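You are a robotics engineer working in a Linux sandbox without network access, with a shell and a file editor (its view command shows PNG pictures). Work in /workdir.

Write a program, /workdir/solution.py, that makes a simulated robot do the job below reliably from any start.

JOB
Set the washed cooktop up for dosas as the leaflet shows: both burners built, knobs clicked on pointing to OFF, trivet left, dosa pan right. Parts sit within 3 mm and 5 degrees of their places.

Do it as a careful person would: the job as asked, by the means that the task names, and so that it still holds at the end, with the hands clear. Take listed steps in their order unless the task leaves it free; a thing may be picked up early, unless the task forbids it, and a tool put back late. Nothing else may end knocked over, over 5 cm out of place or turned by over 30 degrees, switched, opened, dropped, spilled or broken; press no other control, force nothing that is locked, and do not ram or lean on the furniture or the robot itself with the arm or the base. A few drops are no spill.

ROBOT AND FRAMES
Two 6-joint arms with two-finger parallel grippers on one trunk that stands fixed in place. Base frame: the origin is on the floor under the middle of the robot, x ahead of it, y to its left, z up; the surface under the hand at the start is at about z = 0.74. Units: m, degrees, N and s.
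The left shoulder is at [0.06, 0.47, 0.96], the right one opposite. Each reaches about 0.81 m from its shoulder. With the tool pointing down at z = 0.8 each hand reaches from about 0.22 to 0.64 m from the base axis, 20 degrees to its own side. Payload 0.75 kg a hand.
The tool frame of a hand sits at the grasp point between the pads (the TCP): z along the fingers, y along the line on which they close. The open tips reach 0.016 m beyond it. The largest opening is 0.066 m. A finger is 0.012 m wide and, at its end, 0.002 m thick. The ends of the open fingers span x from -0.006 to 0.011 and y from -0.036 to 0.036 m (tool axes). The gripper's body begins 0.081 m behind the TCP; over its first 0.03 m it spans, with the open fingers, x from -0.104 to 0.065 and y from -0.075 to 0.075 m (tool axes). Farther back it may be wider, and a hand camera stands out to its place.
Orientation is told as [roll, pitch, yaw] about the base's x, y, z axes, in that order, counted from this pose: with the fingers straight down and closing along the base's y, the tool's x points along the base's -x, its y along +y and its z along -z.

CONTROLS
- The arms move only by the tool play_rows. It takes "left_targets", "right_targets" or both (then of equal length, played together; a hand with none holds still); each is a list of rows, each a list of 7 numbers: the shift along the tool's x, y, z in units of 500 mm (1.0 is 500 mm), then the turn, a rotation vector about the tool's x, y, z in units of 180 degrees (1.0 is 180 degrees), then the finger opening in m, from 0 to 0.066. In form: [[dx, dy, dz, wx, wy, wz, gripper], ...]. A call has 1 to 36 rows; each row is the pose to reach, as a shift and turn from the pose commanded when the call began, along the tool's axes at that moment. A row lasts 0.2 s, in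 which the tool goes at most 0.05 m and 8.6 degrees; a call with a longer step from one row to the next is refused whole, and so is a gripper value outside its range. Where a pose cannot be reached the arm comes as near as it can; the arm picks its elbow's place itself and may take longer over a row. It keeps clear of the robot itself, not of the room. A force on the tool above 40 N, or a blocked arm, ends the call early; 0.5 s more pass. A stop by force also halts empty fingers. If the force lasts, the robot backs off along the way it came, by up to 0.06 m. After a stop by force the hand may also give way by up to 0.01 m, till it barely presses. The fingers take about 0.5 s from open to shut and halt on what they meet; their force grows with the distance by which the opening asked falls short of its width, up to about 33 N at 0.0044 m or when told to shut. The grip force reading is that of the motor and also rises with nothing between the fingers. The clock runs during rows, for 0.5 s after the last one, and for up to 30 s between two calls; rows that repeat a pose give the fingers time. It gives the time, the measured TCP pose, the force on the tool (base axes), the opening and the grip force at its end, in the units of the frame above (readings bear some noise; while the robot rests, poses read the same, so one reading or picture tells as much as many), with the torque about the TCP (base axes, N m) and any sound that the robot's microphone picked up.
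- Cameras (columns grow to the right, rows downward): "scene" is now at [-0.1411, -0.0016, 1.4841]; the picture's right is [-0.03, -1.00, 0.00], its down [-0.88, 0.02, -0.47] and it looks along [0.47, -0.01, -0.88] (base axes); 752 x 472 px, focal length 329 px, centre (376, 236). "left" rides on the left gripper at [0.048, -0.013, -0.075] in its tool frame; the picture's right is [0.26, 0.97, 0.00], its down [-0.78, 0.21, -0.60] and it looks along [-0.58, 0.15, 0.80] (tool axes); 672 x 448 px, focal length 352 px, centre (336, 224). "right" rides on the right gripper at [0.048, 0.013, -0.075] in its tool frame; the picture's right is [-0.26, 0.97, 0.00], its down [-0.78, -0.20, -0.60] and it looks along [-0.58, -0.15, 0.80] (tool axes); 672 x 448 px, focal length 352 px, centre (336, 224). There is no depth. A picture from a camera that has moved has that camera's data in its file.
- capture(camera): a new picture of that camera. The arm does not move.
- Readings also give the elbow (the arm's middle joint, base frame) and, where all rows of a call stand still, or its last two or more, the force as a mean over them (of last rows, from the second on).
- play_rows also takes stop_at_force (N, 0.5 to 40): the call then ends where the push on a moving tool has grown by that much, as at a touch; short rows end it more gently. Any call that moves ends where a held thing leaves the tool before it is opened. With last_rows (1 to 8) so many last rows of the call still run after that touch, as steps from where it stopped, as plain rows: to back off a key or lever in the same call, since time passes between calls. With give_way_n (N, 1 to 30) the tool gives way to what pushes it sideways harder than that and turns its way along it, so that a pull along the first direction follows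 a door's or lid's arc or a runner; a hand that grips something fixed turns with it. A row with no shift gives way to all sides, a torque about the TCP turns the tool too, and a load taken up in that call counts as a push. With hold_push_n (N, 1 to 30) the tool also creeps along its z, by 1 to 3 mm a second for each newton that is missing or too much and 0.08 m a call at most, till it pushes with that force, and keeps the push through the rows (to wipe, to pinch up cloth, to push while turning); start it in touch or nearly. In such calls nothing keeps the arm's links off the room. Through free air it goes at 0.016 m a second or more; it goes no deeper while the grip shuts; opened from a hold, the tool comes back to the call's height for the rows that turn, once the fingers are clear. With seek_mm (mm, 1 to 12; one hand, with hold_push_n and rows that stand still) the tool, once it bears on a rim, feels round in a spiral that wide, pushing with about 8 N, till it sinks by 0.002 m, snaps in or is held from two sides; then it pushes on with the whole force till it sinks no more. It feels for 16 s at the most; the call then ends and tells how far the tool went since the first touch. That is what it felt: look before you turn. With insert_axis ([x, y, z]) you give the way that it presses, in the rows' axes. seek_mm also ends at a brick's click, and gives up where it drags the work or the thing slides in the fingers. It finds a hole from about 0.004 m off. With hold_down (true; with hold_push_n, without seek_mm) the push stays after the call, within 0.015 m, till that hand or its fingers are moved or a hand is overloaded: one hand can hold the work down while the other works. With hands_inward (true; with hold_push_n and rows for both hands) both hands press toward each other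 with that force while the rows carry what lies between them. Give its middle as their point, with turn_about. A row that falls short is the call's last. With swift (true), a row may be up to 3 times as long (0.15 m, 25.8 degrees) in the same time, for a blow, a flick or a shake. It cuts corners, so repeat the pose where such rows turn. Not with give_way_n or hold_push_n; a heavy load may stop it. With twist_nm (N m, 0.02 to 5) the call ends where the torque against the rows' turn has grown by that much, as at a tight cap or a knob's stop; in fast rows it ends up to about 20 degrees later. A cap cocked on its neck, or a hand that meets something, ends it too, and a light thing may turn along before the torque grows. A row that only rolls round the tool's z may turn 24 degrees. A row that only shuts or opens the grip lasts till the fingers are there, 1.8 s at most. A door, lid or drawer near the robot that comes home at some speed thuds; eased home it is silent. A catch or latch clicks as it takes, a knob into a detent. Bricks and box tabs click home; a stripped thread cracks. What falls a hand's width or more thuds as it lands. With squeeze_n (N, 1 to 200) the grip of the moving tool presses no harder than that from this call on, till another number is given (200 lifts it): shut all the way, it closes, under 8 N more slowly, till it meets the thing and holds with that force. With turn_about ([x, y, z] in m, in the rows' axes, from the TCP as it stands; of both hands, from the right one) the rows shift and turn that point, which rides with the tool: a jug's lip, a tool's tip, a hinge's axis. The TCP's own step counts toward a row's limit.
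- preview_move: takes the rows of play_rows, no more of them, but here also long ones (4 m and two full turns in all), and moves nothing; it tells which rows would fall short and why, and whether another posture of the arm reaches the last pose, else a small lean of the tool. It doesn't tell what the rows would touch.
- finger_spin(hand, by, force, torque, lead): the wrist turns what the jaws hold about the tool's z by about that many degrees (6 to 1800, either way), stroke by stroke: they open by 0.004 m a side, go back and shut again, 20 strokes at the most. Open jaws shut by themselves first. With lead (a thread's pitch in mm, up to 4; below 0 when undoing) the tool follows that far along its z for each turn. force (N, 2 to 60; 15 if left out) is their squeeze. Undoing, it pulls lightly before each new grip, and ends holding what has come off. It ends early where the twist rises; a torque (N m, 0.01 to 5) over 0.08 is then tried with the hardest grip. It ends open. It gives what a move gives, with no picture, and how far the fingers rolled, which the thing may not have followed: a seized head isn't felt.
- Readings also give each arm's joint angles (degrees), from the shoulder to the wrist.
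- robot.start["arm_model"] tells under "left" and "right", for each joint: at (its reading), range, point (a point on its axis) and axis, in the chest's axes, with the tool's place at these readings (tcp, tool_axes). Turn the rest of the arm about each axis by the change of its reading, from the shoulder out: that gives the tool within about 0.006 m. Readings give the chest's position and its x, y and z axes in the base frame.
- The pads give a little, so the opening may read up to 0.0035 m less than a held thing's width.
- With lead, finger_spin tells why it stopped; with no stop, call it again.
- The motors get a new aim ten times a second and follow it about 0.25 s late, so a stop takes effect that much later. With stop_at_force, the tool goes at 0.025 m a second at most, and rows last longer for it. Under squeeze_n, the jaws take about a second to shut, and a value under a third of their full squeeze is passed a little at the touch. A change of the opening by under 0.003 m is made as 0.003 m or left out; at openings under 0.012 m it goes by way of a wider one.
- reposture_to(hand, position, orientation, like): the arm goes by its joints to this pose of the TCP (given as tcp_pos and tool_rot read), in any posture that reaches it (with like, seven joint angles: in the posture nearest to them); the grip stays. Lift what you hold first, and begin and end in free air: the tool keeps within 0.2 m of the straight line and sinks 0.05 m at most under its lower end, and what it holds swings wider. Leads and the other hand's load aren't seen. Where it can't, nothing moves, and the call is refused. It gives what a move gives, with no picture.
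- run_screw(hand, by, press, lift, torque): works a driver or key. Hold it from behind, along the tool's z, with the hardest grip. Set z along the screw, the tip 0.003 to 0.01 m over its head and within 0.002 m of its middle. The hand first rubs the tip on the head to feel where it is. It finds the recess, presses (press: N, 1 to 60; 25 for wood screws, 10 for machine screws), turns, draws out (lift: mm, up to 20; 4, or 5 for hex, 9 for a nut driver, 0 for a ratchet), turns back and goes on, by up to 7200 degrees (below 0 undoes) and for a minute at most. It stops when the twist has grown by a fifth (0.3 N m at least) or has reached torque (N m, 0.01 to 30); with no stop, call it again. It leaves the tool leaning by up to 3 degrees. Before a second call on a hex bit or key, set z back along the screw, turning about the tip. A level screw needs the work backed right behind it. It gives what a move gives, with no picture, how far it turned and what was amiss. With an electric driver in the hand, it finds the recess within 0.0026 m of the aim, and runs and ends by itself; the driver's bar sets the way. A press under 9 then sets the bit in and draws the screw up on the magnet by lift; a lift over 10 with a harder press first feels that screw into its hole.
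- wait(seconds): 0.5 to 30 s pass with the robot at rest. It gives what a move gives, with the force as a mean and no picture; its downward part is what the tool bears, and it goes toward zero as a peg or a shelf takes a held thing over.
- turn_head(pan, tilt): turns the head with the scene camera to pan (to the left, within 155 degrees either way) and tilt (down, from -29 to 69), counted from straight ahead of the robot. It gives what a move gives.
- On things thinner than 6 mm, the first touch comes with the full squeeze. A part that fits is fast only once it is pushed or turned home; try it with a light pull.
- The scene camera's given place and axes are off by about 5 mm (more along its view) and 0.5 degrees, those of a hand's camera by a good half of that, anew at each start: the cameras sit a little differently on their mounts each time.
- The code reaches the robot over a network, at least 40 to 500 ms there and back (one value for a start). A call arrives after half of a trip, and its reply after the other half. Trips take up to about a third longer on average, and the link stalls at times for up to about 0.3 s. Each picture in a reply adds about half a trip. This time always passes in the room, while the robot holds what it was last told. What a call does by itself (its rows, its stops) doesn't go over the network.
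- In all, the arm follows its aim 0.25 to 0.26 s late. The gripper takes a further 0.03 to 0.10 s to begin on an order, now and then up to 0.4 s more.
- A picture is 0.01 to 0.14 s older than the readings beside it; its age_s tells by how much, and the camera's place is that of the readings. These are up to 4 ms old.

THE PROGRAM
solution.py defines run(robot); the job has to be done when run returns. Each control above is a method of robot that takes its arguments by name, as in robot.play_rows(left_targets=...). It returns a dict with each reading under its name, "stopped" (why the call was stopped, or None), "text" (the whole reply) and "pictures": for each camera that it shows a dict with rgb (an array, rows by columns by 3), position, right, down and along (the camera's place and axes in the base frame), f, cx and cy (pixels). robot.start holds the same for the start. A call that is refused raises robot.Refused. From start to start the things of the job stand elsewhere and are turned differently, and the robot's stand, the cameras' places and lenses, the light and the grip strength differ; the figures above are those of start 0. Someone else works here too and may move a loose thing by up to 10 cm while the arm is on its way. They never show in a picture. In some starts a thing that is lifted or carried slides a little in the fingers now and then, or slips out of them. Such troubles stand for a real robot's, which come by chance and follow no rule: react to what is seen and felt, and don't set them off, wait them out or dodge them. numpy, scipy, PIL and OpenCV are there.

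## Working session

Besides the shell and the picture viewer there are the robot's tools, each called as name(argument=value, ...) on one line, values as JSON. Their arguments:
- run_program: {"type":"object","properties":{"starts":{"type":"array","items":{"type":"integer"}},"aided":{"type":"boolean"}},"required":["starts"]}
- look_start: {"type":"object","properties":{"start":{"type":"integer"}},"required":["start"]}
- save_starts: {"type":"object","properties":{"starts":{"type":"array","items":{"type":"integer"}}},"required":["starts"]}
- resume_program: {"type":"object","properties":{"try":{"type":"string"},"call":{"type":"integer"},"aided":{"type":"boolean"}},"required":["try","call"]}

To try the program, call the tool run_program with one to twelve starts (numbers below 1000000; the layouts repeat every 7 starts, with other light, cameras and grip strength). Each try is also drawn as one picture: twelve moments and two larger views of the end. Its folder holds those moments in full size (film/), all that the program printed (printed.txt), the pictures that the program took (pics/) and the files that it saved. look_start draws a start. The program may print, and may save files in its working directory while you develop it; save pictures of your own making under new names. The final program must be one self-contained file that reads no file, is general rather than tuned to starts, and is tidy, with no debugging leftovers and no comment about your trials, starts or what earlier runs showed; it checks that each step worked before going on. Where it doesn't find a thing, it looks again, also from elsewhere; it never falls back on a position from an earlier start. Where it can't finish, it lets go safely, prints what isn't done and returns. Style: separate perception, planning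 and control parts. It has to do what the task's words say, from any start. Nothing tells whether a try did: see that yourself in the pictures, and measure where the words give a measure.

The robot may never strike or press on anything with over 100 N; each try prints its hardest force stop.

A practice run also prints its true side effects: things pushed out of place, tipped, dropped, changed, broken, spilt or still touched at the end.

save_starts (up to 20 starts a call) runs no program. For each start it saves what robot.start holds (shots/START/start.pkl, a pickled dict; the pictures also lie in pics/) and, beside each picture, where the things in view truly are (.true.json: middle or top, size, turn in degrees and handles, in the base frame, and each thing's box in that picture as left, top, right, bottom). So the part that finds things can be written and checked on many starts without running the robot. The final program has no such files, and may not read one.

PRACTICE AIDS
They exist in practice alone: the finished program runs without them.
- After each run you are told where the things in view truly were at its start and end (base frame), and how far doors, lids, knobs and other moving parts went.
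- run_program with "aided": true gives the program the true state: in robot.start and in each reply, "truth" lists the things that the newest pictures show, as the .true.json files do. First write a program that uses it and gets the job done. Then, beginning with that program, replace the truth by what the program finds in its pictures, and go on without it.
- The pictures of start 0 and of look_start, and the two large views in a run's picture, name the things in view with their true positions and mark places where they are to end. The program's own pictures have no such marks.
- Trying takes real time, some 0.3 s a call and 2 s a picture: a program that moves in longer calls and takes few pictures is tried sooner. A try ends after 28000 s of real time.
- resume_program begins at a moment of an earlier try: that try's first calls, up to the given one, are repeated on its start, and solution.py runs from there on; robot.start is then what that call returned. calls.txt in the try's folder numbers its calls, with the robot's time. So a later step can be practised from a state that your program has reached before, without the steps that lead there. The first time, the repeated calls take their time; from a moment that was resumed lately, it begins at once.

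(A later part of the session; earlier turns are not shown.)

```bash
cd /workdir/dev; cat p6_search.py p7_paths.py p8_grips.py
```

```text
from p5_world import *  #dev

# ======================================================================================
# Perception 4: searching a picture for parts whose place isn't known.
# ======================================================================================

TABLE_X, TABLE_Y, TILE = (0.15, 0.95), (-0.8, 0.7), 0.1


@dataclass
class Sighting:
    shape: Part
    pose: np.ndarray
    merit: float


def floors(world, points):
    """The height of the table or the cooktop at these points."""
    x, y, _ = apply(inverse(world.cooktop.pose), points).T
    on_top = (Cooktop.FRONT < x) & (x < Cooktop.BACK) & (np.abs(y) < Cooktop.HALF_WIDTH)
    return world.table_height + on_top * Cooktop.ABOVE_TABLE


def scan_tile(world, view, shape, middle, mask):
    """The best-matching (score, pose) of a shape within one tile of the table or the cooktop."""
    picture, from_base = view.picture, inverse(view.eye)
    pixel_size = norm(apply(from_base, middle)) / picture.focal
    radius = int(np.clip(np.rint(3.2 * MM / pixel_size), 1, 5))
    steps = np.linspace(-TILE / 2, TILE / 2, int(TILE / (1.5 * radius * pixel_size)) + 2)
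    places = middle + block(steps, steps, (0,))
    places = places[np.abs(floors(world, places) - middle[2]) < MM]
    places = places[picture.shows(picture.project(apply(from_base, places)), picture.blocked * 0, border=-60)]
    best = (0.0, None)
    for yaw in shape.scan_turns if len(places) else ():
        placed = from_base @ flat_pose(*middle, yaw)
        trace = Trace(picture, shape.outline(inverse(placed)[:3, 3]), placed, whole=True, most=90)
        if len(trace.pixels) < 8:
            continue
        pixels = picture.project(np.float32(trace.points) + np.float32((places - middle) @ from_base[:3, :3].T)[:, None])
        seen = picture.shows(pixels, mask) * trace.weight / trace.weight.sum()
        scores = (edge_strength(picture, trace, pixels, radius) * seen).sum(1) / np.maximum(seen.sum(1), 0.7)
        if scores.max() > best[0]:
            best = (scores.max(), flat_pose(*places[scores.argmax()], yaw))
    return best


def sight(view, shape, near, mask):
    """Fits the shape close to a pose, whichever way it is turned."""
    covariance = spread((4, 4, 2), (0.6, 0.6, 8 if shape.period else 0.1))
    fits = [locate(view.picture, shape, inverse(view.eye) @ near @ flat_pose(0, 0, 0, yaw), covariance, mask, count=2)
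            for yaw in range(0, shape.period or 1, 30)]
    fit = max(fits, key=lambda fit: fit.merit)
    whole = Trace(view.picture, shape.outline(inverse(fit.pose)[:3, 3]), fit.pose, whole=True).weight.sum()
    found = view.eye @ fit.pose
    merit = fit.support * min(fit.length / (0.6 * whole + 1e-6), 1) / shape.least_support
    return Sighting(shape, flat_pose(*found[:2, 3], near[2, 3], yaw_of(found)), merit)


def search(world, view, shape, near=None, reach=0.17, count=4):
    """Sightings of a shape anywhere in the picture, or within `reach` of a point."""
    tiles = block(np.arange(*TABLE_X, TILE), np.arange(*TABLE_Y, TILE), (0,)) + [TILE / 2, TILE / 2, 0]
    if near is not None:
        tiles = tiles[np.hypot(*(tiles - near)[:, :2].T) < reach + TILE / 2]
    levels = {height: world.hidden(view, height + shape.height, lambda thing: thing is world.cooktop)
              for height in (world.table_height, world.cooktop.pose[2, 3])}
    peaks = [(*scan_tile(world, view, shape, tile + height * UP, mask), mask)
             for tile in tiles for height, mask in levels.items()
             if norm(tile + height * UP - view.eye[:3, 3]) < 14 * shape.radius + 0.6]
    tried, sightings = [], []
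    for score, where, mask in sorted(peaks, key=lambda peak: -peak[0]):
        if score < 0.2 or len(tried) == count or taken(world, shape, where):
            continue
        if all(norm((where - other)[:3, 3]) > 0.015 for other in tried):
            found = sight(view, shape, where, mask)
            tried.append(found.pose)
            log("  sighting", shape.name, found.pose[:3, 3] / MM, score, found.merit)  #dev
            rivals = {type(part.shape): part.shape for part in world.parts
                      if 0.7 < part.shape.radius / shape.radius < 1.4 and type(part.shape) is not type(shape)}
            if found.merit >= view.camera.least_merit and all(
                    sight(view, rival, found.pose, mask).merit < found.merit for rival in rivals.values()):
                sightings.append(found)
    return sorted(sightings, key=lambda sighting: -sighting.merit)


def taken(world, shape, where):
    """Whether a known part already lies there."""
    return any(norm((part.pose - where)[:2, 3]) < 0.55 * (part.shape.radius + shape.radius)
               and (type(part.shape) is type(shape) or abs(part.pose[2, 3] - where[2, 3]) < 0.004)
               for part in world.parts if part.pose is not None and part.holder is None)


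def discover(world, view, near=None):
    """Searches a picture for the parts that are missing."""
    for kind in dict.fromkeys(type(part.shape) for part in world.parts if part.pose is None):
        missing = [part for part in world.parts if part.pose is None and type(part.shape) is kind]
        for sighting in search(world, view, missing[0].shape, near, count=2 + len(missing)):
            if missing and not taken(world, sighting.shape, sighting.pose):
                world.put(missing[0], sighting.pose, leeway(sighting.shape, (8, 8, 1.5), 0.4, 4))
                if world.observe(view, missing[0]):
                    log("found", sighting.shape.name, missing[0].pose[:3, 3] / MM, yaw_of(missing[0].pose), sighting.merit)  #dev
                    missing.pop(0)
                else:
                    missing[0].pose = None
from p6_search import *  #dev

# ======================================================================================
# Planning 1: what stands in the way, and paths that keep clear of it.
# ======================================================================================

OPEN = 0.066
FINGERTIP = np.array([0.0042, 0.0, 0.016])
EASE = 0.012 * UP


def lattice(xs, ys, zs, step=0.015):
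    axes = [np.linspace(low, high, int(np.ceil((high - low) / step)) + 1) for low, high in (xs, ys, zs)]
    return block(*axes)


def shell(xs, ys, zs):
    points = lattice(xs, ys, zs)
    return points[np.isclose(points[:, :, None], np.array([xs, ys, zs])).any((1, 2))]


BODY = np.vstack([shell((-0.104, 0.065), (-0.075, 0.075), (-0.115, -0.081)),
                  shell((0.03, 0.07), (-0.035, 0.035), (-0.1, -0.066)),
                  lattice((-0.11, 0.07), (-0.06, 0.06), (-0.15, -0.15), 0.03),
                  lattice((-0.05, 0.05), (-0.05, 0.05), (-0.24, -0.24), 0.05)])


def finger_points(gap, shares=(0, 0.1, 0.2, 0.35, 0.5, 0.75, 1, 1.25)):
    """Points along the edges of both fingers, in the tool frame."""
    tip = np.array([(-0.6, 0, 16), (9, 0, 16), (9, 2.5, 16), (-0.6, 2.5, 16)])
    root = np.array([(-21, 5, -40), (21, 5, -40), (21, 27, -40), (-21, 27, -40)])
    points = np.vstack([tip + share * (root - tip) for share in shares])
    return np.vstack([Fingers(gap).points(points, side) for side in (-1, 1)])


class Relief:
    """The height of the table and of all that stands on it, as a map."""
    CELL, CORNER, SIZE = 0.0025, np.array([-0.3, -1.0]), (600, 800)

    def __init__(self, world, without=()):
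        cooktop = world.cooktop.pose
        self.heights = np.full(self.SIZE, world.table_height, np.float32)
        self.paint(apply(cooktop, Cooktop.hulls[0]))
        for y in (-Cooktop.BURNER_Y, Cooktop.BURNER_Y):
            self.paint(apply(cooktop, rim_points(Cooktop.WELL_RADIUS, Cooktop.SOCKET_TOP, 40, (0, y))), sunk=True)
            self.paint(apply(cooktop, rim_points(0.004, 0.017, 8, (Cooktop.DIAL_X, y))))
        for hull in Cooktop.SURROUNDINGS:
            self.paint(apply(cooktop, hull))
        for hull in (PLATFORM, *ARM_BASES):
            self.paint(hull)
        for part in world.parts:
            if part.pose is not None and part.holder is None and part not in without:
                for hull in part.shape.hulls:
                    self.paint(apply(part.pose, hull))
        self._widened = {}

    def cells(self, points):
        return np.rint((points[..., :2] - self.CORNER) / self.CELL).astype(np.int32)

    def paint(self, hull, sunk=False):
        cells = self.cells(hull).clip(0, np.subtract(self.SIZE, 1))
        low, high = cells.min(0), cells.max(0) + 1
        patch, top = self.heights[low[0]:high[0], low[1]:high[1]], hull[:, 2].max()
        mask = np.zeros(patch.shape, np.uint8)
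        cv2.fillConvexPoly(mask, cv2.convexHull(np.int32((cells - low)[:, ::-1])), 1)
        patch[(mask > 0) & (sunk | (patch < top))] = top

    def above(self, points, berth):
        """The points' heights over the highest thing within `berth` of each."""
        radius = round(berth / self.CELL)
        if radius not in self._widened:
            self._widened[radius] = widened(self.heights, radius)
        cells = self.cells(points).clip(0, np.subtract(self.SIZE, 1))
        return points[..., 2] - self._widened[radius][cells[..., 0], cells[..., 1]]


def leg_through(hand, tools):
    """The joints through tool poses that lie close together, or None if they leave the arm's range."""
    leg = [hand.joints_for(tool) for tool in tools]
    margins = [joint_margin(joints) for joints in leg]
    if not min(margins) > min(margins[0] - 2, -4) or np.abs(np.diff(leg, axis=0)).max() > 60:
        return None
    return np.array(leg)


def improved(joints, miss, free):
    """The joints after a step of the free ones that makes `miss(joints)` least."""
    steps = np.eye(6)[free]
    slopes = np.array([miss(joints + 0.01 * step) - miss(joints) for step in steps]).T / 0.01
    return joints - np.linalg.lstsq(slopes, miss(joints), rcond=None)[0] @ steps


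def with_joint_at_rest(hand, leg, resting):
    """A leg that takes the fingertips the same way; the hand turns a little instead of that joint."""
    def miss(joints):
        here = hand.tool(joints)
        return np.r_[apply(here, FINGERTIP) - apply(wanted, FINGERTIP), 0.02 * difference(wanted, here)[3:]]

    steps, free = [leg[0]], np.delete(range(6), resting)
    for wanted in map(hand.tool, leg[1:]):
        steps.append(reduce(lambda joints, _: improved(joints, miss, free), range(3), steps[-1]))
    return np.array(steps)


def straight(hand, first, last):
    shift, rotation = last[:3, 3] - first[:3, 3], turn_vector(first[:3, :3].T @ last[:3, :3])
    shares = np.linspace(0, 1, 2 + int(norm(shift) / 0.02 + norm(rotation) / 0.15))
    return leg_through(hand, [pose(first[:3, 3] + s * shift, first[:3, :3] @ turn(s * rotation)) for s in shares])


def sweep(hand, first, last, steady=False):
    """The joints from one pose to another at an even height; if `steady`, with no more tilting than is needed."""
    ends = [hand.joints_for(first), hand.joints_for(last)]
    if joint_margin(ends[1]) < -4:
        return None
    leg = []
    for share in np.linspace(0, 1, 3 + int(np.abs(ends[1] - ends[0]).max() / 5)):
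        joints = ends[0] + share * (ends[1] - ends[0])
        tool = hand.tool(joints)
        if steady:
            wrist, level = apply(tool, (0, 0, -HAND)), unit(first[2, :3] + share * (last[2, :3] - first[2, :3]))
            axes = turn(np.cross(tool[:3, :3] @ level, UP)) @ tool[:3, :3]
            tool = pose(wrist + HAND * axes[:, 2], axes)
        tool[2, 3] = first[2, 3] + share * (last[2, 3] - first[2, 3])
        evened = hand.joints_for(tool)
        leg.append(evened if joint_margin(evened) > -4 and np.abs(evened - joints).max() < 40 else joints)
    return np.array(leg)


def raised(hand, tool, height):
    """The pose lifted to a height, and drawn toward the shoulder where that is out of reach."""
    lifted = shifted(tool, UP * max(height - tool[2, 3], 0))
    inward = unit(hand.linkage.shoulder - apply(lifted, (0, 0, -HAND))) * [1, 1, 0]
    for back in np.arange(0, 0.1, 0.01):
        if joint_margin(hand.joints_for(shifted(lifted, back * inward))) > 0:
            return shifted(lifted, back * inward)
    return lifted


def route(hand, relief, first, last, carried=None, clearance=0.02):
    """Legs that lead up, across as low as is clear, and down again; None if there are none."""
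    points = np.vstack([BODY, finger_points(OPEN)])
    if carried is not None:
        points = np.vstack([points, apply(carried.pose, carried.shape.skin)])
    height = min(first[2, 3], last[2, 3])
    while height < 1.25:
        start, end = raised(hand, first, height), raised(hand, last, height)
        legs = [straight(hand, first, start), sweep(hand, start, end, carried is not None), straight(hand, end, last)]
        if any(leg is None for leg in legs):
            return None
        between = np.vstack([legs[1], (legs[1][1:] + legs[1][:-1]) / 2])
        room = min(relief.above(apply(hand.tool(joints), points), 0.015).min() for joints in between)
        if room >= clearance:
            return legs
        height += np.clip(clearance - room, 0.01, 0.03)
    return None


def way_out(relief, shape, part_pose):
    """The least shift that eases a part off the table and out from under and beside whatever stands higher."""
    points = apply(part_pose, shape.skin) + EASE
    for distance in np.arange(0, 0.041, 0.005) if part_pose[2, 3] < relief.heights.min() + 0.02 else ():
        shifts = [distance * rot_z(heading)[:, 0] for heading in range(0, 360, 20)]
        clear = [shift for shift in shifts if relief.above(points + shift, 0.0075).min() > 0]
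        if clear:
            return clear[np.argmax(np.array(clear) @ np.mean(clear, axis=0))] + EASE
    return EASE


def tool_facing(heading, tilt, spin):
    """Tool axes with the fingers leaning by `tilt` toward `heading`, then rolled by `spin`."""
    return rot_z(heading) @ rot_y(-tilt) @ rot_z(spin) @ FINGERS_DOWN


def heading_to(hand, point):
    x, y = point[:2] - hand.linkage.shoulder[:2]
    return math.atan2(y, x) / DEG


def viewpoints(hand, relief, target, distance, elevation=80, heading=None):
    """Tool poses, best first, from which the camera sees a point clear of the fingers."""
    sight = hand.mount[:3, :3] @ unit(np.array([0, -0.12, 1]))
    points, found = np.vstack([BODY, finger_points(OPEN)]), []
    for tilt in range(-30, 61, 10):
        for spin in range(-165, 166, 15):
            axes = tool_facing(heading_to(hand, target), tilt, spin)
            way = axes @ sight
            tool = pose(target - distance * way - axes @ hand.mount[:3, 3], axes)
            margin = joint_margin(hand.joints_for(tool))
            if margin > 3 and relief.above(apply(tool, points), 0.02).min() > 0.03:
                cost = abs(math.asin(-way[2]) / DEG - elevation) + 0.04 * abs(spin) + max(12 - margin, 0)
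                if heading is not None:
                    cost += 0.3 * abs(wrap(math.atan2(way[1], way[0]) / DEG - heading))
                found.append((cost, tool))
    return [tool for _, tool in sorted(found, key=lambda entry: entry[0])]
from p7_paths import *  #dev

# ======================================================================================
# Planning 2: which hand takes a part, how, and where it puts it.
# ======================================================================================

HALF_TIP = 0.0048
NEAR, FAR = 0.04, 0.12  # how far the hand stands back from a grip to look at the part


@dataclass
class Grip:
    """Tool poses in a part's frame: those it goes through in `taking` the part, the one it has while `holding` it,
    and those for `leaving` it, from the first touch on. It holds at the gap `width`; it comes and goes with `opening`."""
    taking: list
    holding: np.ndarray
    leaving: list
    width: float
    opening: float
    cost: float

    def turned(self, angle):
        spin = flat_pose(0, 0, 0, angle)
        return replace(self, taking=[spin @ tool for tool in self.taking], holding=spin @ self.holding,
                       leaving=[spin @ tool for tool in self.leaving])


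def backed(tool, distance):
    return shifted(tool, -distance * tool[:3, 2])


def grips(point, heading, width, opening, tilts, lean=0.0, depth=0.0, cost=0.0):
    """Grips across `heading`, tilted about the closing line and leaning along it; lengths in mm.
    The fingertips go `depth` past the point or, with no depth, down to its height."""
    found = []
    for tilt in tilts:
        for spin in (0, 180):
            axes = rot_z(heading) @ rot_x(lean) @ tool_facing(0, tilt, spin)
            tip = np.multiply(point, MM) + (depth * MM * axes[:, 2] if depth else HALF_TIP * abs(axes[2, 0]) * UP)
            tool = pose(tip - axes @ FINGERTIP, axes)
            found.append(Grip([tool], tool, [tool], width * MM, opening * MM, cost + (tilt / 25) ** 2))
    return found


def tray_grips(spin):
    """A tray's inner lip lies flat on the table. Rocking about the inner fingertip raises that side of the tray and
    works the lip up the pad. A tray hangs square to the fingers, so a hand that has to tilt to reach its place
    lands it on one edge and lets it swing flat between the fingers."""
    def raising(x, z, angle):
        return hinge(np.array([x, 0, z]) * MM, rot_y(-angle))

    def taking(tilt):
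        tool = grips((68, 0, 0), 90, 43, 52, (tilt,))[spin].holding
        return [raising(46.5, 0, angle) @ tool for angle in np.linspace(0, 23, 7)]

    def leaving(tilt):
        lip, rim, edge = apply(landed, np.array([(46.5, 0, 2), (89.5, 0, 10.5), (0, -87 * np.sign(tilt), 9)]) * MM)
        swings = [hinge(lip, turn(unit(rim - lip) * angle * DEG)) for angle in np.linspace(tilt, 0, 5 if tilt else 1)]
        creep = np.array([0, 0.11 * MM * tilt, 0])
        return [shifted(swings[0] @ landed @ holding, edge - apply(swing, edge) - creep) for swing in swings]

    holding = grips((66.5, 0, 7), 90, 43, 52, (0,), lean=-17, depth=11.2)[spin].holding @ pose((1.5 * MM, 0, 0))
    landed = raising(-88, 12, 3.5)
    takings = [(taking(tilt), (tilt / 7) ** 2) for tilt in (0, -5, 5, -10, 10)]
    leavings = [(leaving(tilt), (tilt / 20) ** 2) for tilt in range(-30, 31, 5)]
    return [Grip(take, holding, leave, 43 * MM, 52 * MM, first + last)
            for take, first in takings for leave, last in leavings]


GRIPS = {
    Cup: grips((0, 0, 55), 0, 57.4, 66, range(0, 41, 5), depth=10),
    Crown: grips((0, 0, 0.5), 0, 56.8, 66, range(0, 36, 5)),
    Knob: grips((0, 0, 20.5), 0, 12, 24, range(-24, 25, 8)) + [
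        grip for heading in range(0, 180, 15) for grip in grips((0, 0, 2), heading, 42, 54, (-20, 0, 20), cost=6)],
    Tray: tray_grips(0) + tray_grips(1),
    Support: grips((71, 0, 24), 90, 53.5, 66, range(-30, 31, 6), depth=13),
    Trivet: [grip for point, heading in (((48.2, -7, 0.5), 90), ((-48.4, -6, 0.5), 90), ((0, 42.7, 0.5), 0),
                                         ((0, -42.8, 0.5), 0))
             for grip in grips(point, heading, 17, 29, range(-24, 25, 8))],
}


# The open fingers go down on either side of the cup, into the tray's hole, and push its lip to and fro.
CENTRING = [replace(grip, taking=[grip.holding, shifted(grip.holding, (0.018, 0, 0))])
            for grip in grips((3, 0, -6.5), 0, 66, 66, range(0, 46, 5))]


def centring_stroke(tool, way):
    """How far the open fingers go this way until they touch the lip of a tray that sits in the frame's middle."""
    points = apply(tool, finger_points(OPEN, np.linspace(0, 0.3, 35)))
    points = points[points[:, 2] < max(Tray.LIP_TOP, points[:, 2].min() + MM)]
    aside = points @ np.cross(way, UP)
    return (np.sqrt(np.maximum(Tray.HOLE ** 2 - aside ** 2, 0)) - points @ way).min()


def room(relief, tool, opening):
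    """How near the gripper comes to anything, but for its fingertips to what lies under them."""
    body, fingers = apply(tool, BODY), apply(tool, finger_points(opening))
    for berth in (0.0175, 0.0125, 0.0075, 0.005, 0.0025):
        if relief.above(body, berth).min() > berth and relief.above(fingers, berth).min() > -0.008:
            return berth
    return 0.0


def posture_cost(joints):
    """Prefers postures far from the joints' ends and with a bent elbow, which is the steadier."""
    margin = joint_margin(joints)
    return np.inf if margin < 1 else (max(12 - margin, 0) / 6) ** 2 + (max(58 - joints[ELBOW], 0) / 14) ** 2


def stance_cost(hand, relief, tools, opening):
    """How awkward it is to come to the first of these tool poses and to leave from the last; infinite if impossible."""
    cost = posture_cost(hand.joints_for(tools[0]))
    if np.isfinite(cost):
        cost = (cost + posture_cost(hand.joints_for(shifted(tools[-1], 0.04 * UP)))) / 2
    if not np.isfinite(cost):
        return np.inf
    tools = [backed(tools[0], NEAR), backed(tools[0], NEAR / 2), *tools[:-2:3], *tools[-2:]]
    leg = leg_through(hand, tools)
    if leg is None or min(map(joint_margin, leg)) < 0:
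        return np.inf
    least = min(room(relief, tool, opening) for tool in tools)
    return cost + (0.01 / least) ** 2 if least else np.inf


@dataclass
class Move:
    hand: Hand
    grip: Grip
    goal: np.ndarray
    cost: float


class Stances:
    """For a part's pose: the cheapest of its like turns for each hand and grip, as (cost, turn)."""

    def __init__(self, relief, shape, part_pose):
        self.relief, self.shape, self.pose, self.known = relief, shape, part_pose, {}
        self.eased = shifted(part_pose, way_out(relief, shape, part_pose))

    def cost(self, hand, grip, tools):
        placed = [*(self.pose @ tools), self.eased @ tools[-1]]
        return stance_cost(hand, self.relief, placed, grip.opening)

    def best(self, hand, grip, taking):
        tools = grip.taking if taking else grip.leaving[::-1]
        key = (hand, np.array(tools).tobytes())
            self.known[key] = min((self.cost(hand, grip, flat_pose(0, 0, 0, angle) @ tools), angle)
                                  for angle in range(0, 360, self.shape.period or 10))


def best_move(hands, source, target):
    """The cheapest way to bring a part from one pose to another with a single grip."""
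    best = Move(None, None, None, np.inf)
    for hand in hands:
        if max(norm(end.pose[:3, 3] - hand.linkage.shoulder) for end in (source, target)) > 0.85:
            continue
        for grip in GRIPS[type(source.shape)]:
            leaving, last_turn = target.best(hand, grip, taking=False)
            if grip.cost + leaving < best.cost:
                taking, first_turn = source.best(hand, grip, taking=True)
                if grip.cost + leaving + taking < best.cost:
                    goal = target.pose @ flat_pose(0, 0, 0, last_turn - first_turn)
                    best = Move(hand, grip.turned(first_turn), goal, grip.cost + leaving + taking)
    return best


def plan_move(world, part, goal, stopovers, detour=6.0):
    """The next move toward the goal: straight there, or to a stopover for another grip or the other hand."""
    relief, hands = Relief(world, [part]), world.hands.values()
    source, target = (Stances(relief, part.shape, end) for end in (part.pose, goal))
    best = best_move(hands, source, target)
    for stopover in stopovers if best.cost > detour + 4 else ():
        middle = Stances(relief, part.shape, stopover)
        first = best_move(hands, source, middle)
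        if first.cost + detour < best.cost:
            cost = first.cost + detour + best_move(hands, middle, target).cost
            best = replace(first, cost=cost) if cost < best.cost else best
    return best if np.isfinite(best.cost) else None


def plan_adjustment(world, part, goal):
    """The best hand and grip for shifting a part that already lies close to its goal."""
    kind = type(part.shape)
    stances = Stances(Relief(world, world.parts), part.shape, goal) if kind is Tray else Stances(
        Relief(world, [part]), part.shape, part.pose)
    turned = yaw_of(inverse(goal) @ part.pose)
    like, moves = turned - wrap(turned, kind.period) if kind.period else 0, []
    for hand in world.hands.values():
        for grip in CENTRING if kind is Tray else GRIPS[kind]:
            cost, angle = stances.best(hand, grip, taking=True)
            moves.append(Move(hand, grip.turned(angle), goal @ flat_pose(0, 0, 0, like), grip.cost + cost))
    return min((move for move in moves if np.isfinite(move.cost)), key=lambda move: move.cost, default=None)
```

```bash
cd /workdir/dev; cat pa_looks.py pb_hands.py
```

```text
from p9_arm import *  #dev

# ======================================================================================
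# Control 2: looking.
# ======================================================================================


class Crew:
    """Both arms and the cameras, working on one picture of the world."""
    HEAD_TILT = 52
    # Poses over the cooktop for calibrating a hand: x, y toward its own side, z, tilt, spin.
    CALIBRATION = ((-0.13, 0.165, 0.10, 5, -100), (-0.13, 0.165, 0.10, 5, -15), (-0.15, 0.0, 0.12, 25, 0),
                   (-0.13, 0.165, 0.10, 5, 75), (-0.12, 0.02, 0.13, 32, 155), (-0.02, 0.135, 0.13, 35, 155))
    SURVEY = ((0.3, 0), (0.3, -0.24), (0.3, 0.24), (0.32, -0.48), (0.32, 0.48), (0.63, 0.42), (0.63, -0.42),
              (0.25, 0.1), (0.25, -0.1), (0.55, 0.1), (0.55, -0.2), (0.45, -0.62), (0.45, 0.6))

    def __init__(self, robot, shapes):
        self.link = Link(robot)
        self.world = World(robot.start, shapes)
        self.arms = [Arm(self.link, hand) for hand in self.world.hands.values()]
        self.seated, self.clicked, self.last_seen = set(), set(), {}

    def arm_of(self, hand):
        return next(arm for arm in self.arms if arm.hand is hand)

    def rest_pose(self, arm):
        return pose((0.28, 0.52 * arm.hand.side, 1.08), tool_facing(0, 0, 0))

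    def travel(self, arm, target, carried=None, without=(), pace=FAST):
        for other in self.arms:
            if other is not arm:
                self.park(other)
        self.take_route(arm, target, carried, without, pace)

    def take_route(self, arm, target, carried=None, without=(), pace=FAST):
        legs = route(arm.hand, Relief(self.world, without), arm.tool, target, carried)
        if legs is None:
            raise Setback("there is no clear way")
        arm.follow(legs, pace)

    def park(self, arm):
        if norm(arm.tool[:3, 3] - self.rest_pose(arm)[:3, 3]) > 0.06:
            self.take_route(arm, self.rest_pose(arm))

    def snap(self, arm):
        return self.world.view(self.link.capture(arm.name), arm.hand, arm.gap)

    def overview(self):
        for arm in self.arms:
            self.park(arm)
        return self.world.view(self.link.capture("scene"), self.world.head)

    def find_cooktop(self):
        for arm in self.arms:
            arm.reposture(self.rest_pose(arm))
        for tilt in (self.HEAD_TILT, self.HEAD_TILT - 8, self.HEAD_TILT + 8):
            self.link.call("turn_head", pan=0, tilt=tilt)
            view = self.world.view(self.link.capture("scene"), self.world.head)
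            self.world.put(self.world.cooktop, flat_pose(0.61, -0.03, 0.835), spread((40, 40, 3), (0.05, 0.05, 3)))
            if self.world.observe(view, self.world.cooktop):
                return view
        raise Setback("the cooktop is not in sight")

    def calibrate(self, arm):
        """Finds the camera's seat and the joints' offsets from several looks at the cooktop."""
        hand, pictures = arm.hand, []
        for x, y, z, tilt, spin in self.CALIBRATION:
            point = apply(self.world.cooktop.pose, (x, y * hand.side, z))
            tool = pose(point, tool_facing(heading_to(hand, point), tilt, spin * hand.side))
            if joint_margin(hand.joints_for(tool)) > 0:
                self.travel(arm, tool)
                pictures.append(self.link.capture(arm.name))
        if len(pictures) < 3 or not hand.find_mount(pictures, arm.gap):
            raise Setback("a hand camera can't be calibrated")
        world = self.world
        pictures.sort(key=lambda picture: -world.match(world.view(picture, hand, arm.gap), world.cooktop))
        fits = [world.observe(world.view(picture, hand, arm.gap), world.cooktop, 1.3) for picture in pictures]
        log("calibrated", arm.name, hand.errors[:8], self.world.cooktop.pose[:3, 3] / MM)  #dev
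        if sum(fit is not None for fit in fits) < 3:
            raise Setback("an arm can't be calibrated")

    def get_bearings(self, arm):
        """A new view, with the cooktop and the burners' cups taken in."""
        view = self.snap(arm)
        self.world.observe(view, self.world.cooktop)
        for part in self.seated:
            if type(part.shape) in (Cup, Crown) and self.world.share_in_sight(view, part) > 0.5:
                self.world.observe(view, part)
        return view

    def inspect(self, point, distance=0.32, elevation=80, heading=None):
        """A view of a point through the hand camera that gets there best."""
        relief = Relief(self.world)
        arms = sorted(self.arms, key=lambda arm: norm(arm.hand.linkage.shoulder - point))
        for arm, farther in product(arms, (0, 0.05, 0.1)):
            for tool in viewpoints(arm.hand, relief, point, distance + farther, elevation, heading)[:3]:
                if route(arm.hand, relief, arm.tool, tool) is not None:
                    arm.opening = OPEN
                    self.travel(arm, tool)
                    return self.get_bearings(arm)
        raise Setback("a place can't be looked at")

    def spot(self, view, part):
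        """Finds a part where it is expected, or close by."""
        if self.world.observe(view, part):
            return True
        wider = slack(part.pose, (6, 2, 5), (1.5, 7, 1.5)) if part.holder else leeway(part.shape, (9, 9, 1), 1, 7)
        self.world.loosen(part, wider)
        if self.world.observe(view, part, strictness=1.1):
            log("WIDER", part.shape.name, 0); log_truth(self, part, "wider")  #dev
            return True
        self.world.loosen(part, -wider)
        return False

    def verify(self, part):
        """Looks down on a part that has been let go. If it isn't there, it may have come to rest askew."""
        top = apply(part.pose, part.shape.height * UP)
        views = []
        for distance, elevation in ((0.14 + part.shape.radius, 90), (0.3, 70)):
            views.append(self.inspect(top, distance, elevation))
            if self.world.observe(views[-1], part):
                return views[-1]
        self.world.loosen(part, leeway(part.shape, (10, 10, 5), 6, 10))
        if not all([self.world.observe(view, part) for view in views]):
            self.miss(part)
            raise Setback(f"the {part.shape.name} is not where it was put")
        return views[0]

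    def review(self, view):
        """Follows the loose parts that lie in plain sight; those that aren't there count as missing."""
        for part in self.world.parts:
            if part.pose is not None and part.holder is None and part not in self.seated:
                if self.world.share_in_sight(view, part) > 0.7 and not self.spot(view, part):
                    self.miss(part)

    def miss(self, part):
        log("MISSING", part.shape.name, part.pose[:3, 3] / MM)  #dev
        self.last_seen[part], part.pose, part.holder = part.pose[:3, 3], None, None

    def survey(self, parts):
        """Looks for those of the parts that are missing: where they were last seen, from the head, and then
        all over the table."""
        world = self.world

        def missing():
            return [part for part in parts if part.pose is None]

        for part, heading in product(missing(), (None, 90, -90)):
            if part.pose is None and part in self.last_seen:
                point = np.r_[self.last_seen[part][:2], floors(world, self.last_seen[part][None])]
                with suppress(Setback):
                    discover(world, self.inspect(point, elevation=65 if heading else 80, heading=heading), point)
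        if missing():
            discover(world, self.overview())
        for x, y in self.SURVEY:
            if missing():
                with suppress(Setback):
                    view = self.inspect(np.array([x, y, world.table_height]))
                    self.review(view)
                    discover(world, view)
from pa_looks import *  #dev

# ======================================================================================
# Control 3: taking a part and putting it down with one hand.
# ======================================================================================

HOVER = {Cup: 0.037, Tray: 0.012, Crown: 0.015, Knob: 0.016, Support: 0.014, Trivet: 0.012}
WEIGHT = {Cup: 1.0, Tray: 0.5, Crown: 1.0, Knob: 0.2, Support: 2.3, Trivet: 1.5}
# How far a part shifts and turns in a grip, in mm and degrees about the tool's axes.
PLAY = {Cup: ((1.5, 1.5, 2), (3, 4, 4)), Tray: ((1.5, 0.5, 1.2), (1.2, 3, 3)), Crown: ((1.5, 1.5, 2), (3, 4, 4)),
        Knob: ((1.5, 1, 2), (1.2, 3, 1)), Support: ((1.5, 1.5, 2), (3, 4, 4)), Trivet: ((1.5, 1.5, 1), (1, 1, 1.5))}
DEPTH_ERROR = 0.014  # a support or trivet in the hand is this much farther from the camera than it seems
LIGHT_SQUEEZE, FULL_SQUEEZE = 16, 200
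ROCKING_PUSH, KNOB_PUSHES = 9, (16, 23, 28, 33)


class Handler(Crew):
    def confirm(self, arm, part, either_way=False):
        """Makes sure that the part lies where it was thought to and, if asked, the same way round."""
        view, shape = self.snap(arm), part.shape
        if not self.spot(view, part):
            self.miss(part)
            raise Setback(f"the {shape.name} is not where it was")
        if either_way and shape.period and type(shape) is not Pan:
            found = sight(view, shape, part.pose, self.world.mask_for(view, part))
            if abs(wrap(yaw_of(found.pose) - yaw_of(part.pose), shape.period)) > 10:
                self.world.put(part, found.pose, leeway(shape, (4, 4, 1), 0.5, 4))
                self.spot(view, part)
                raise Setback(f"the {shape.name} is turned another way")

    def approach(self, arm, part, grip):
        """Comes to a stop just short of the grip, looking at the part on the way."""
        def stance(back):
            return backed(part.pose @ grip.taking[0], back)

        relief = Relief(self.world, [part])
        backs = [back for back in (FAR, 0.08) if joint_margin(arm.hand.joints_for(stance(back))) > 0
                 and all(room(relief, stance(share * back), OPEN) > 0.005 for share in (1, 0.7))]
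        arm.opening = OPEN if backs else grip.opening
        for back in backs[:1]:
            self.travel(arm, stance(back))
            self.confirm(arm, part, either_way=True)
            arm.opening = grip.opening
            arm.glide(stance(NEAR), CARRY)
        if not backs:
            self.travel(arm, stance(NEAR))
        self.confirm(arm, part, either_way=not backs)
        if np.isinf(stance_cost(arm.hand, Relief(self.world, [part]), part.pose @ grip.taking, grip.opening)):
            raise Setback("there is no room for the grip")
        arm.settle(stance(NEAR), FINGERTIP, tolerance=1.5 * MM)

    def reach_in(self, arm, tool):
        arm.glide(shifted(tool, -1.5 * MM * UP), SLOW, free=False)
        log("at grip", difference(tool, arm.tool) / U6, "dz", (arm.tool - tool)[2, 3] / MM)  #dev
        if difference(tool, arm.tool)[2] < -4.5 * MM:
            raise Setback("the fingers have met something")

    def holds(self, arm, grip):
        return arm.opening == 0 and abs(arm.gap - grip.width) < min(6 * MM, 0.5 * grip.width)

    def check_hold(self, arm, grip):
        if not self.holds(arm, grip):
            raise Setback("the grip doesn't hold")

    def rock(self, arm, part, grip):
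        """Grips lightly with the fingertips pressed on the table, and rocks through the grip's poses."""
        self.reach_in(arm, part.pose @ grip.taking[0])
        arm.load = -ROCKING_PUSH
        arm.glide(shifted(part.pose @ grip.taking[0], -2 * MM * UP), CREEP, free=False)
        arm.set_opening(0, rows=6, squeeze_n=LIGHT_SQUEEZE)
        log("rock from", difference(part.pose @ grip.taking[0], arm.tool) / U6, arm.gap / MM)  #dev
        self.check_hold(arm, grip)
        start = shifted(arm.tool, -MM * UP) @ inverse(grip.taking[0])
        arm.follow([leg_through(arm.hand, start @ grip.taking)], 1.5 * CREEP, free=False)
        log("rocked", difference(part.pose @ grip.taking[-1], arm.tool) / U6, arm.gap / MM)  #dev

    def take(self, arm, part, grip):
        world = self.world
        self.approach(arm, part, grip)
        log_truth(self, part, "before")  #dev
        if len(grip.taking) > 1:
            self.rock(arm, part, grip)
            held = inverse(grip.holding)
        else:
            self.reach_in(arm, part.pose @ grip.holding)
            held = inverse(arm.tool) @ part.pose
        arm.set_opening(0, rows=4, squeeze_n=FULL_SQUEEZE)
        log("gap", arm.gap / MM, self.link.readings[arm.name + "_gripper_force"])  #dev
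        self.check_hold(arm, grip)
        aside = way_out(Relief(world, [part]), part.shape, part.pose)
        world.put(part, held, slack(held, *PLAY[type(part.shape)]), arm.hand)
        arm.load = WEIGHT[type(part.shape)]
        log("aside", aside / MM)  #dev
        steps = [0 * UP, EASE, aside + 2 * MM * UP, aside + 0.028 * UP]
        arm.follow([leg_through(arm.hand, [shifted(arm.tool, step) for step in steps])], SLOW)
        self.check_hold(arm, grip)
        self.spot(self.snap(arm), part)
        log("gap", arm.gap / MM, "in hand", difference(inverse(grip.holding), part.pose) / U6, self.link.readings[arm.name + "_contact_force"])  #dev
        log_truth(self, part, "lifted")  #dev

    def look(self, arm, part):
        return self.spot(self.get_bearings(arm), part)

    def put(self, arm, part, seat, grip):
        """Brings the held part to a seat (in the cooktop's frame) and lets go of it."""
        world, kind = self.world, type(part.shape)
        touching = seat @ grip.leaving[0] @ inverse(grip.holding)

        def stance(height):
            return shifted(world.cooktop.pose @ touching, height * UP) @ inverse(part.pose)

        self.travel(arm, stance(HOVER[kind] + 0.02), carried=part, pace=CARRY)
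        world.loosen(part, slack(part.pose, (1, 0.3, 0.7), (0.5, 0.75 * PLAY[kind][1][1], 0.5)))
        self.look(arm, part)
        log("gap", arm.gap / MM, "in hand", difference(inverse(grip.holding), part.pose) / U6, self.link.readings[arm.name + "_contact_force"])  #dev
        arm.glide(stance(HOVER[kind]), SLOW)
        world.loosen(part, slack(part.pose, 0.3, 0.3))
        self.look(arm, part)
        self.check_hold(arm, grip)
        log_truth(self, part, "hover")  #dev
        if kind is Knob and abs(seat[0, 3] - Cooktop.DIAL_X) < MM:
            self.thread(arm, part, stance, grip)
            self.click(arm, part, KNOB_PUSHES if grip.width < 0.02 else ())
        elif kind in (Support, Trivet):
            sight = stance(0)[:3, :3] @ (part.pose - arm.hand.mount)[:3, 3]
            self.lay(arm, part, shifted(stance(0), -DEPTH_ERROR * sight * [1, 1, 0]))
        else:
            self.land(arm, part, stance, grip)
        self.snap(arm); log_truth(self, part, "down")  #dev
        self.let_go(arm, part, seat, grip)

    def land(self, arm, part, stance, grip):
        kind = type(part.shape)
        arm.settle(stance(HOVER[kind]), part.pose[:3, 3])
        landing = stance(-2 * MM) @ inverse(grip.leaving[0]) @ grip.leaving
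        arm.follow([leg_through(arm.hand, [arm.tool, *landing])], SLOW if kind is Cup else CREEP, free=False)
        log("down", (arm.tool @ part.pose - landing[-1] @ part.pose)[:3, 3] / MM - 2 * UP, difference(landing[-1], arm.tool)[3:] / DEG, self.link.readings[arm.name + "_contact_force"])  #dev
        if (arm.tool @ part.pose - landing[-1] @ part.pose)[2, 3] > 9 * MM:
            raise Setback(f"the {part.shape.name} doesn't go down")
        arm.relax()

    def lay(self, arm, part, tool, height=2.5 * MM):
        """Holds the part true just over its seat, so that it settles straight down when the fingers open."""
        target = shifted(tool, height * UP)
        arm.glide(target, CREEP, free=False)
        arm.settle(target, part.pose[:3, 3], tolerance=0.7 * MM, height_tolerance=2 * MM, tries=6)
        log("laid", (arm.tool @ part.pose - tool @ part.pose)[:3, 3] / MM, difference(tool, arm.tool)[3:] / DEG)  #dev

    def thread(self, arm, knob, stance, grip):
        """Lowers a knob over its spindle, trying again a little to each side if need be, and turns it true."""
        for aside in (0 * UP, 0 * UP, *rim_points(2.2 * MM, 0, 6, arc=(0, 300))):
            arm.settle(shifted(stance(HOVER[Knob]), aside), knob.pose[:3, 3], tolerance=0.6 * MM)
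            self.link.sounds = ""
            arm.glide(shifted(stance(7 * MM), aside), CREEP, free=False)
            arm.load = -4
            arm.glide(shifted(stance(2 * MM), aside), CREEP, free=False)
            log("thread", (arm.tool @ knob.pose - stance(0) @ knob.pose)[:3, 3] / MM, yaw_of(arm.tool @ inverse(stance(0))), self.link.readings[arm.name + "_contact_force"])  #dev
            on_spindle = (arm.tool @ knob.pose - stance(0) @ knob.pose)[2, 3] < 6.5 * MM
            if not on_spindle:
                log("SETBACK in thread", aside / MM)  #dev
                arm.load = 0.0
                arm.glide(shifted(stance(HOVER[Knob]), aside), CREEP)
            self.world.loosen(knob, slack(knob.pose, 0.7, (0.7, 2, 0.7)))
            self.look(arm, knob)
            if on_spindle:
                return self.turn_true(arm, knob, stance(0) @ knob.pose)
            self.check_hold(arm, grip)
        raise Setback("the knob doesn't go onto its spindle")

    def turn_true(self, arm, knob, goal):
        """Turns a knob about its spindle until it points as the goal does."""
        for _ in range(3):
            where = arm.tool @ knob.pose
            angle = wrap(yaw_of(goal) - yaw_of(where))
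            log("turn true", angle, self.link.readings[arm.name + "_wrist_torque"])  #dev
            if abs(angle) < 1:
                return
            arm.glide(hinge(where[:3, 3], rot_z(angle)) @ arm.tool, CREEP, free=False)

    def click(self, arm, knob, pushes):
        """Pushes a knob down, harder each time, until it is heard to snap on."""
        def snapped():
            return "snap" in self.link.sounds or "click" in self.link.sounds

        tool = arm.tool
        for push in pushes:
            if not snapped():
                arm.load = -push
                arm.glide(shifted(tool, -MM * UP), CREEP, free=False)
                self.link.call("wait", seconds=0.5)
                log("press", push, (arm.tool - tool)[:3, 3] / MM, self.link.readings[arm.name + "_contact_force"], self.link.sounds)  #dev
        arm.relax()
        if snapped():
            self.clicked.add(knob)

    def let_go(self, arm, part, seat, grip):
        self.expect_at(part, seat)
        arm.set_opening(grip.opening, rows=4, squeeze_n=FULL_SQUEEZE)
        arm.load = 0.0
        arm.glide(backed(arm.tool, NEAR), SLOW)

    def expect_at(self, part, seat):
        self.world.put(part, self.world.cooktop.pose @ seat, leeway(part.shape, (3, 3, 0.6), 0.6, 3))

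    def adjust(self, arm, part, seat, grip):
        """Corrects a part by what it was seen to be off from above. The slanting view from the grip is less true,
        so it only tells how far the part has been moved since."""
        world, kind = self.world, type(part.shape)
        correction = world.cooktop.pose @ seat @ inverse(part.pose)
        self.approach(arm, part, grip)
        self.reach_in(arm, part.pose @ grip.holding)
        world.loosen(part, leeway(part.shape, 2, 1, 1))
        self.spot(self.snap(arm), part)
        goal, held = correction @ part.pose, inverse(arm.tool) @ part.pose
        log_truth(self, part, "before")  #dev
        arm.set_opening(0, rows=4, squeeze_n=FULL_SQUEEZE)
        self.check_hold(arm, grip)
        world.put(part, held, slack(held, *PLAY[kind]), arm.hand)
        if kind is not Knob:
            arm.load = WEIGHT[kind]
            arm.glide(shifted(arm.tool, 5 * MM * UP), CREEP, free=False)
        self.spot(self.snap(arm), part)
        log("gap", arm.gap / MM, "moved in hand", difference(held, part.pose) / U6); log_truth(self, part, "lifted")  #dev
        if kind is Knob:
            self.link.sounds = ""
            self.turn_true(arm, part, goal)
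            self.click(arm, part, KNOB_PUSHES)
        else:
            self.lay(arm, part, goal @ inverse(part.pose), 1.5 * MM)
        self.snap(arm); log_truth(self, part, "down")  #dev
        self.let_go(arm, part, seat, grip)

    def centre(self, arm, tray, seat, grip):
        """Pushes a tray to the middle of its well, backward and then forward, with the open fingers in its hole."""
        off = (inverse(self.world.cooktop.pose) @ tray.pose - seat)[:3, 3] * [1, 1, 0]
        aimed = shifted(seat, -0.25 * off)

        def stance(shift=0):
            return self.world.cooktop.pose @ aimed @ shifted(grip.holding, shift)

        arm.opening = OPEN
        self.travel(arm, backed(stance(), NEAR))
        self.get_bearings(arm)
        arm.settle(backed(stance(), NEAR), FINGERTIP)
        self.reach_in(arm, stance())
        ahead = unit((grip.taking[1] - grip.taking[0])[:3, 3])
        for way, spare in ((-ahead, 0), (ahead, MM)):
            for share in (0.7, 0.9, 1, 1):
                here = inverse(self.world.cooktop.pose @ aimed) @ arm.tool
                gone, stroke = (here - grip.holding)[:3, 3], centring_stroke(here, way) - spare
                if stroke > 0.8 * MM:
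                    level = shifted(here, -gone[2] / 2 * UP)
                    arm.glide(stance((gone @ way + share * (centring_stroke(level, way) - spare)) * way + gone[2] / 2 * UP), CREEP)
                here = inverse(self.world.cooktop.pose @ aimed) @ arm.tool; log("stroke", way @ ahead, "spare", centring_stroke(here, way) / MM, "along", (here - grip.holding)[:3, 3] @ ahead / MM, "aside", (here - grip.holding)[:3, 3] @ np.cross(UP, ahead) / MM, "z", (here - grip.holding)[2, 3] / MM)  #dev
            self.snap(arm); log_truth(self, tray, "stroke"); log("ahead", ahead, "seat", (self.world.cooktop.pose @ seat)[:3, 3] / MM)  #dev
        arm.glide(stance(), CREEP)
        arm.glide(backed(stance(), NEAR), SLOW)
        self.expect_at(tray, seat)

    def back_off(self, arm):
        """Opens the hand, after lowering what it still holds onto whatever is under it, and draws it back."""
        for part in self.world.parts:
            if part.holder is arm.hand:
                if arm.gap > 2 * MM:
                    drop = Relief(self.world).above(apply(arm.tool @ part.pose, part.shape.skin), 0).min()
                    with suppress(Setback):
                        arm.glide(shifted(arm.tool, -max(drop, 0) * UP), SLOW, free=False)
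                part.pose = arm.tool @ part.pose
                self.miss(part)
        arm.load, arm.bias = 0.0, np.zeros(6)
        gripped = arm.opening == 0
        if gripped:
            arm.set_opening(arm.gap + 0.014, squeeze_n=FULL_SQUEEZE)
        if gripped or Relief(self.world).above(apply(arm.tool, FINGERTIP), 0.03) < 0.02:
            with suppress(Setback):
                arm.glide(backed(arm.tool, NEAR + 0.005), SLOW)
```

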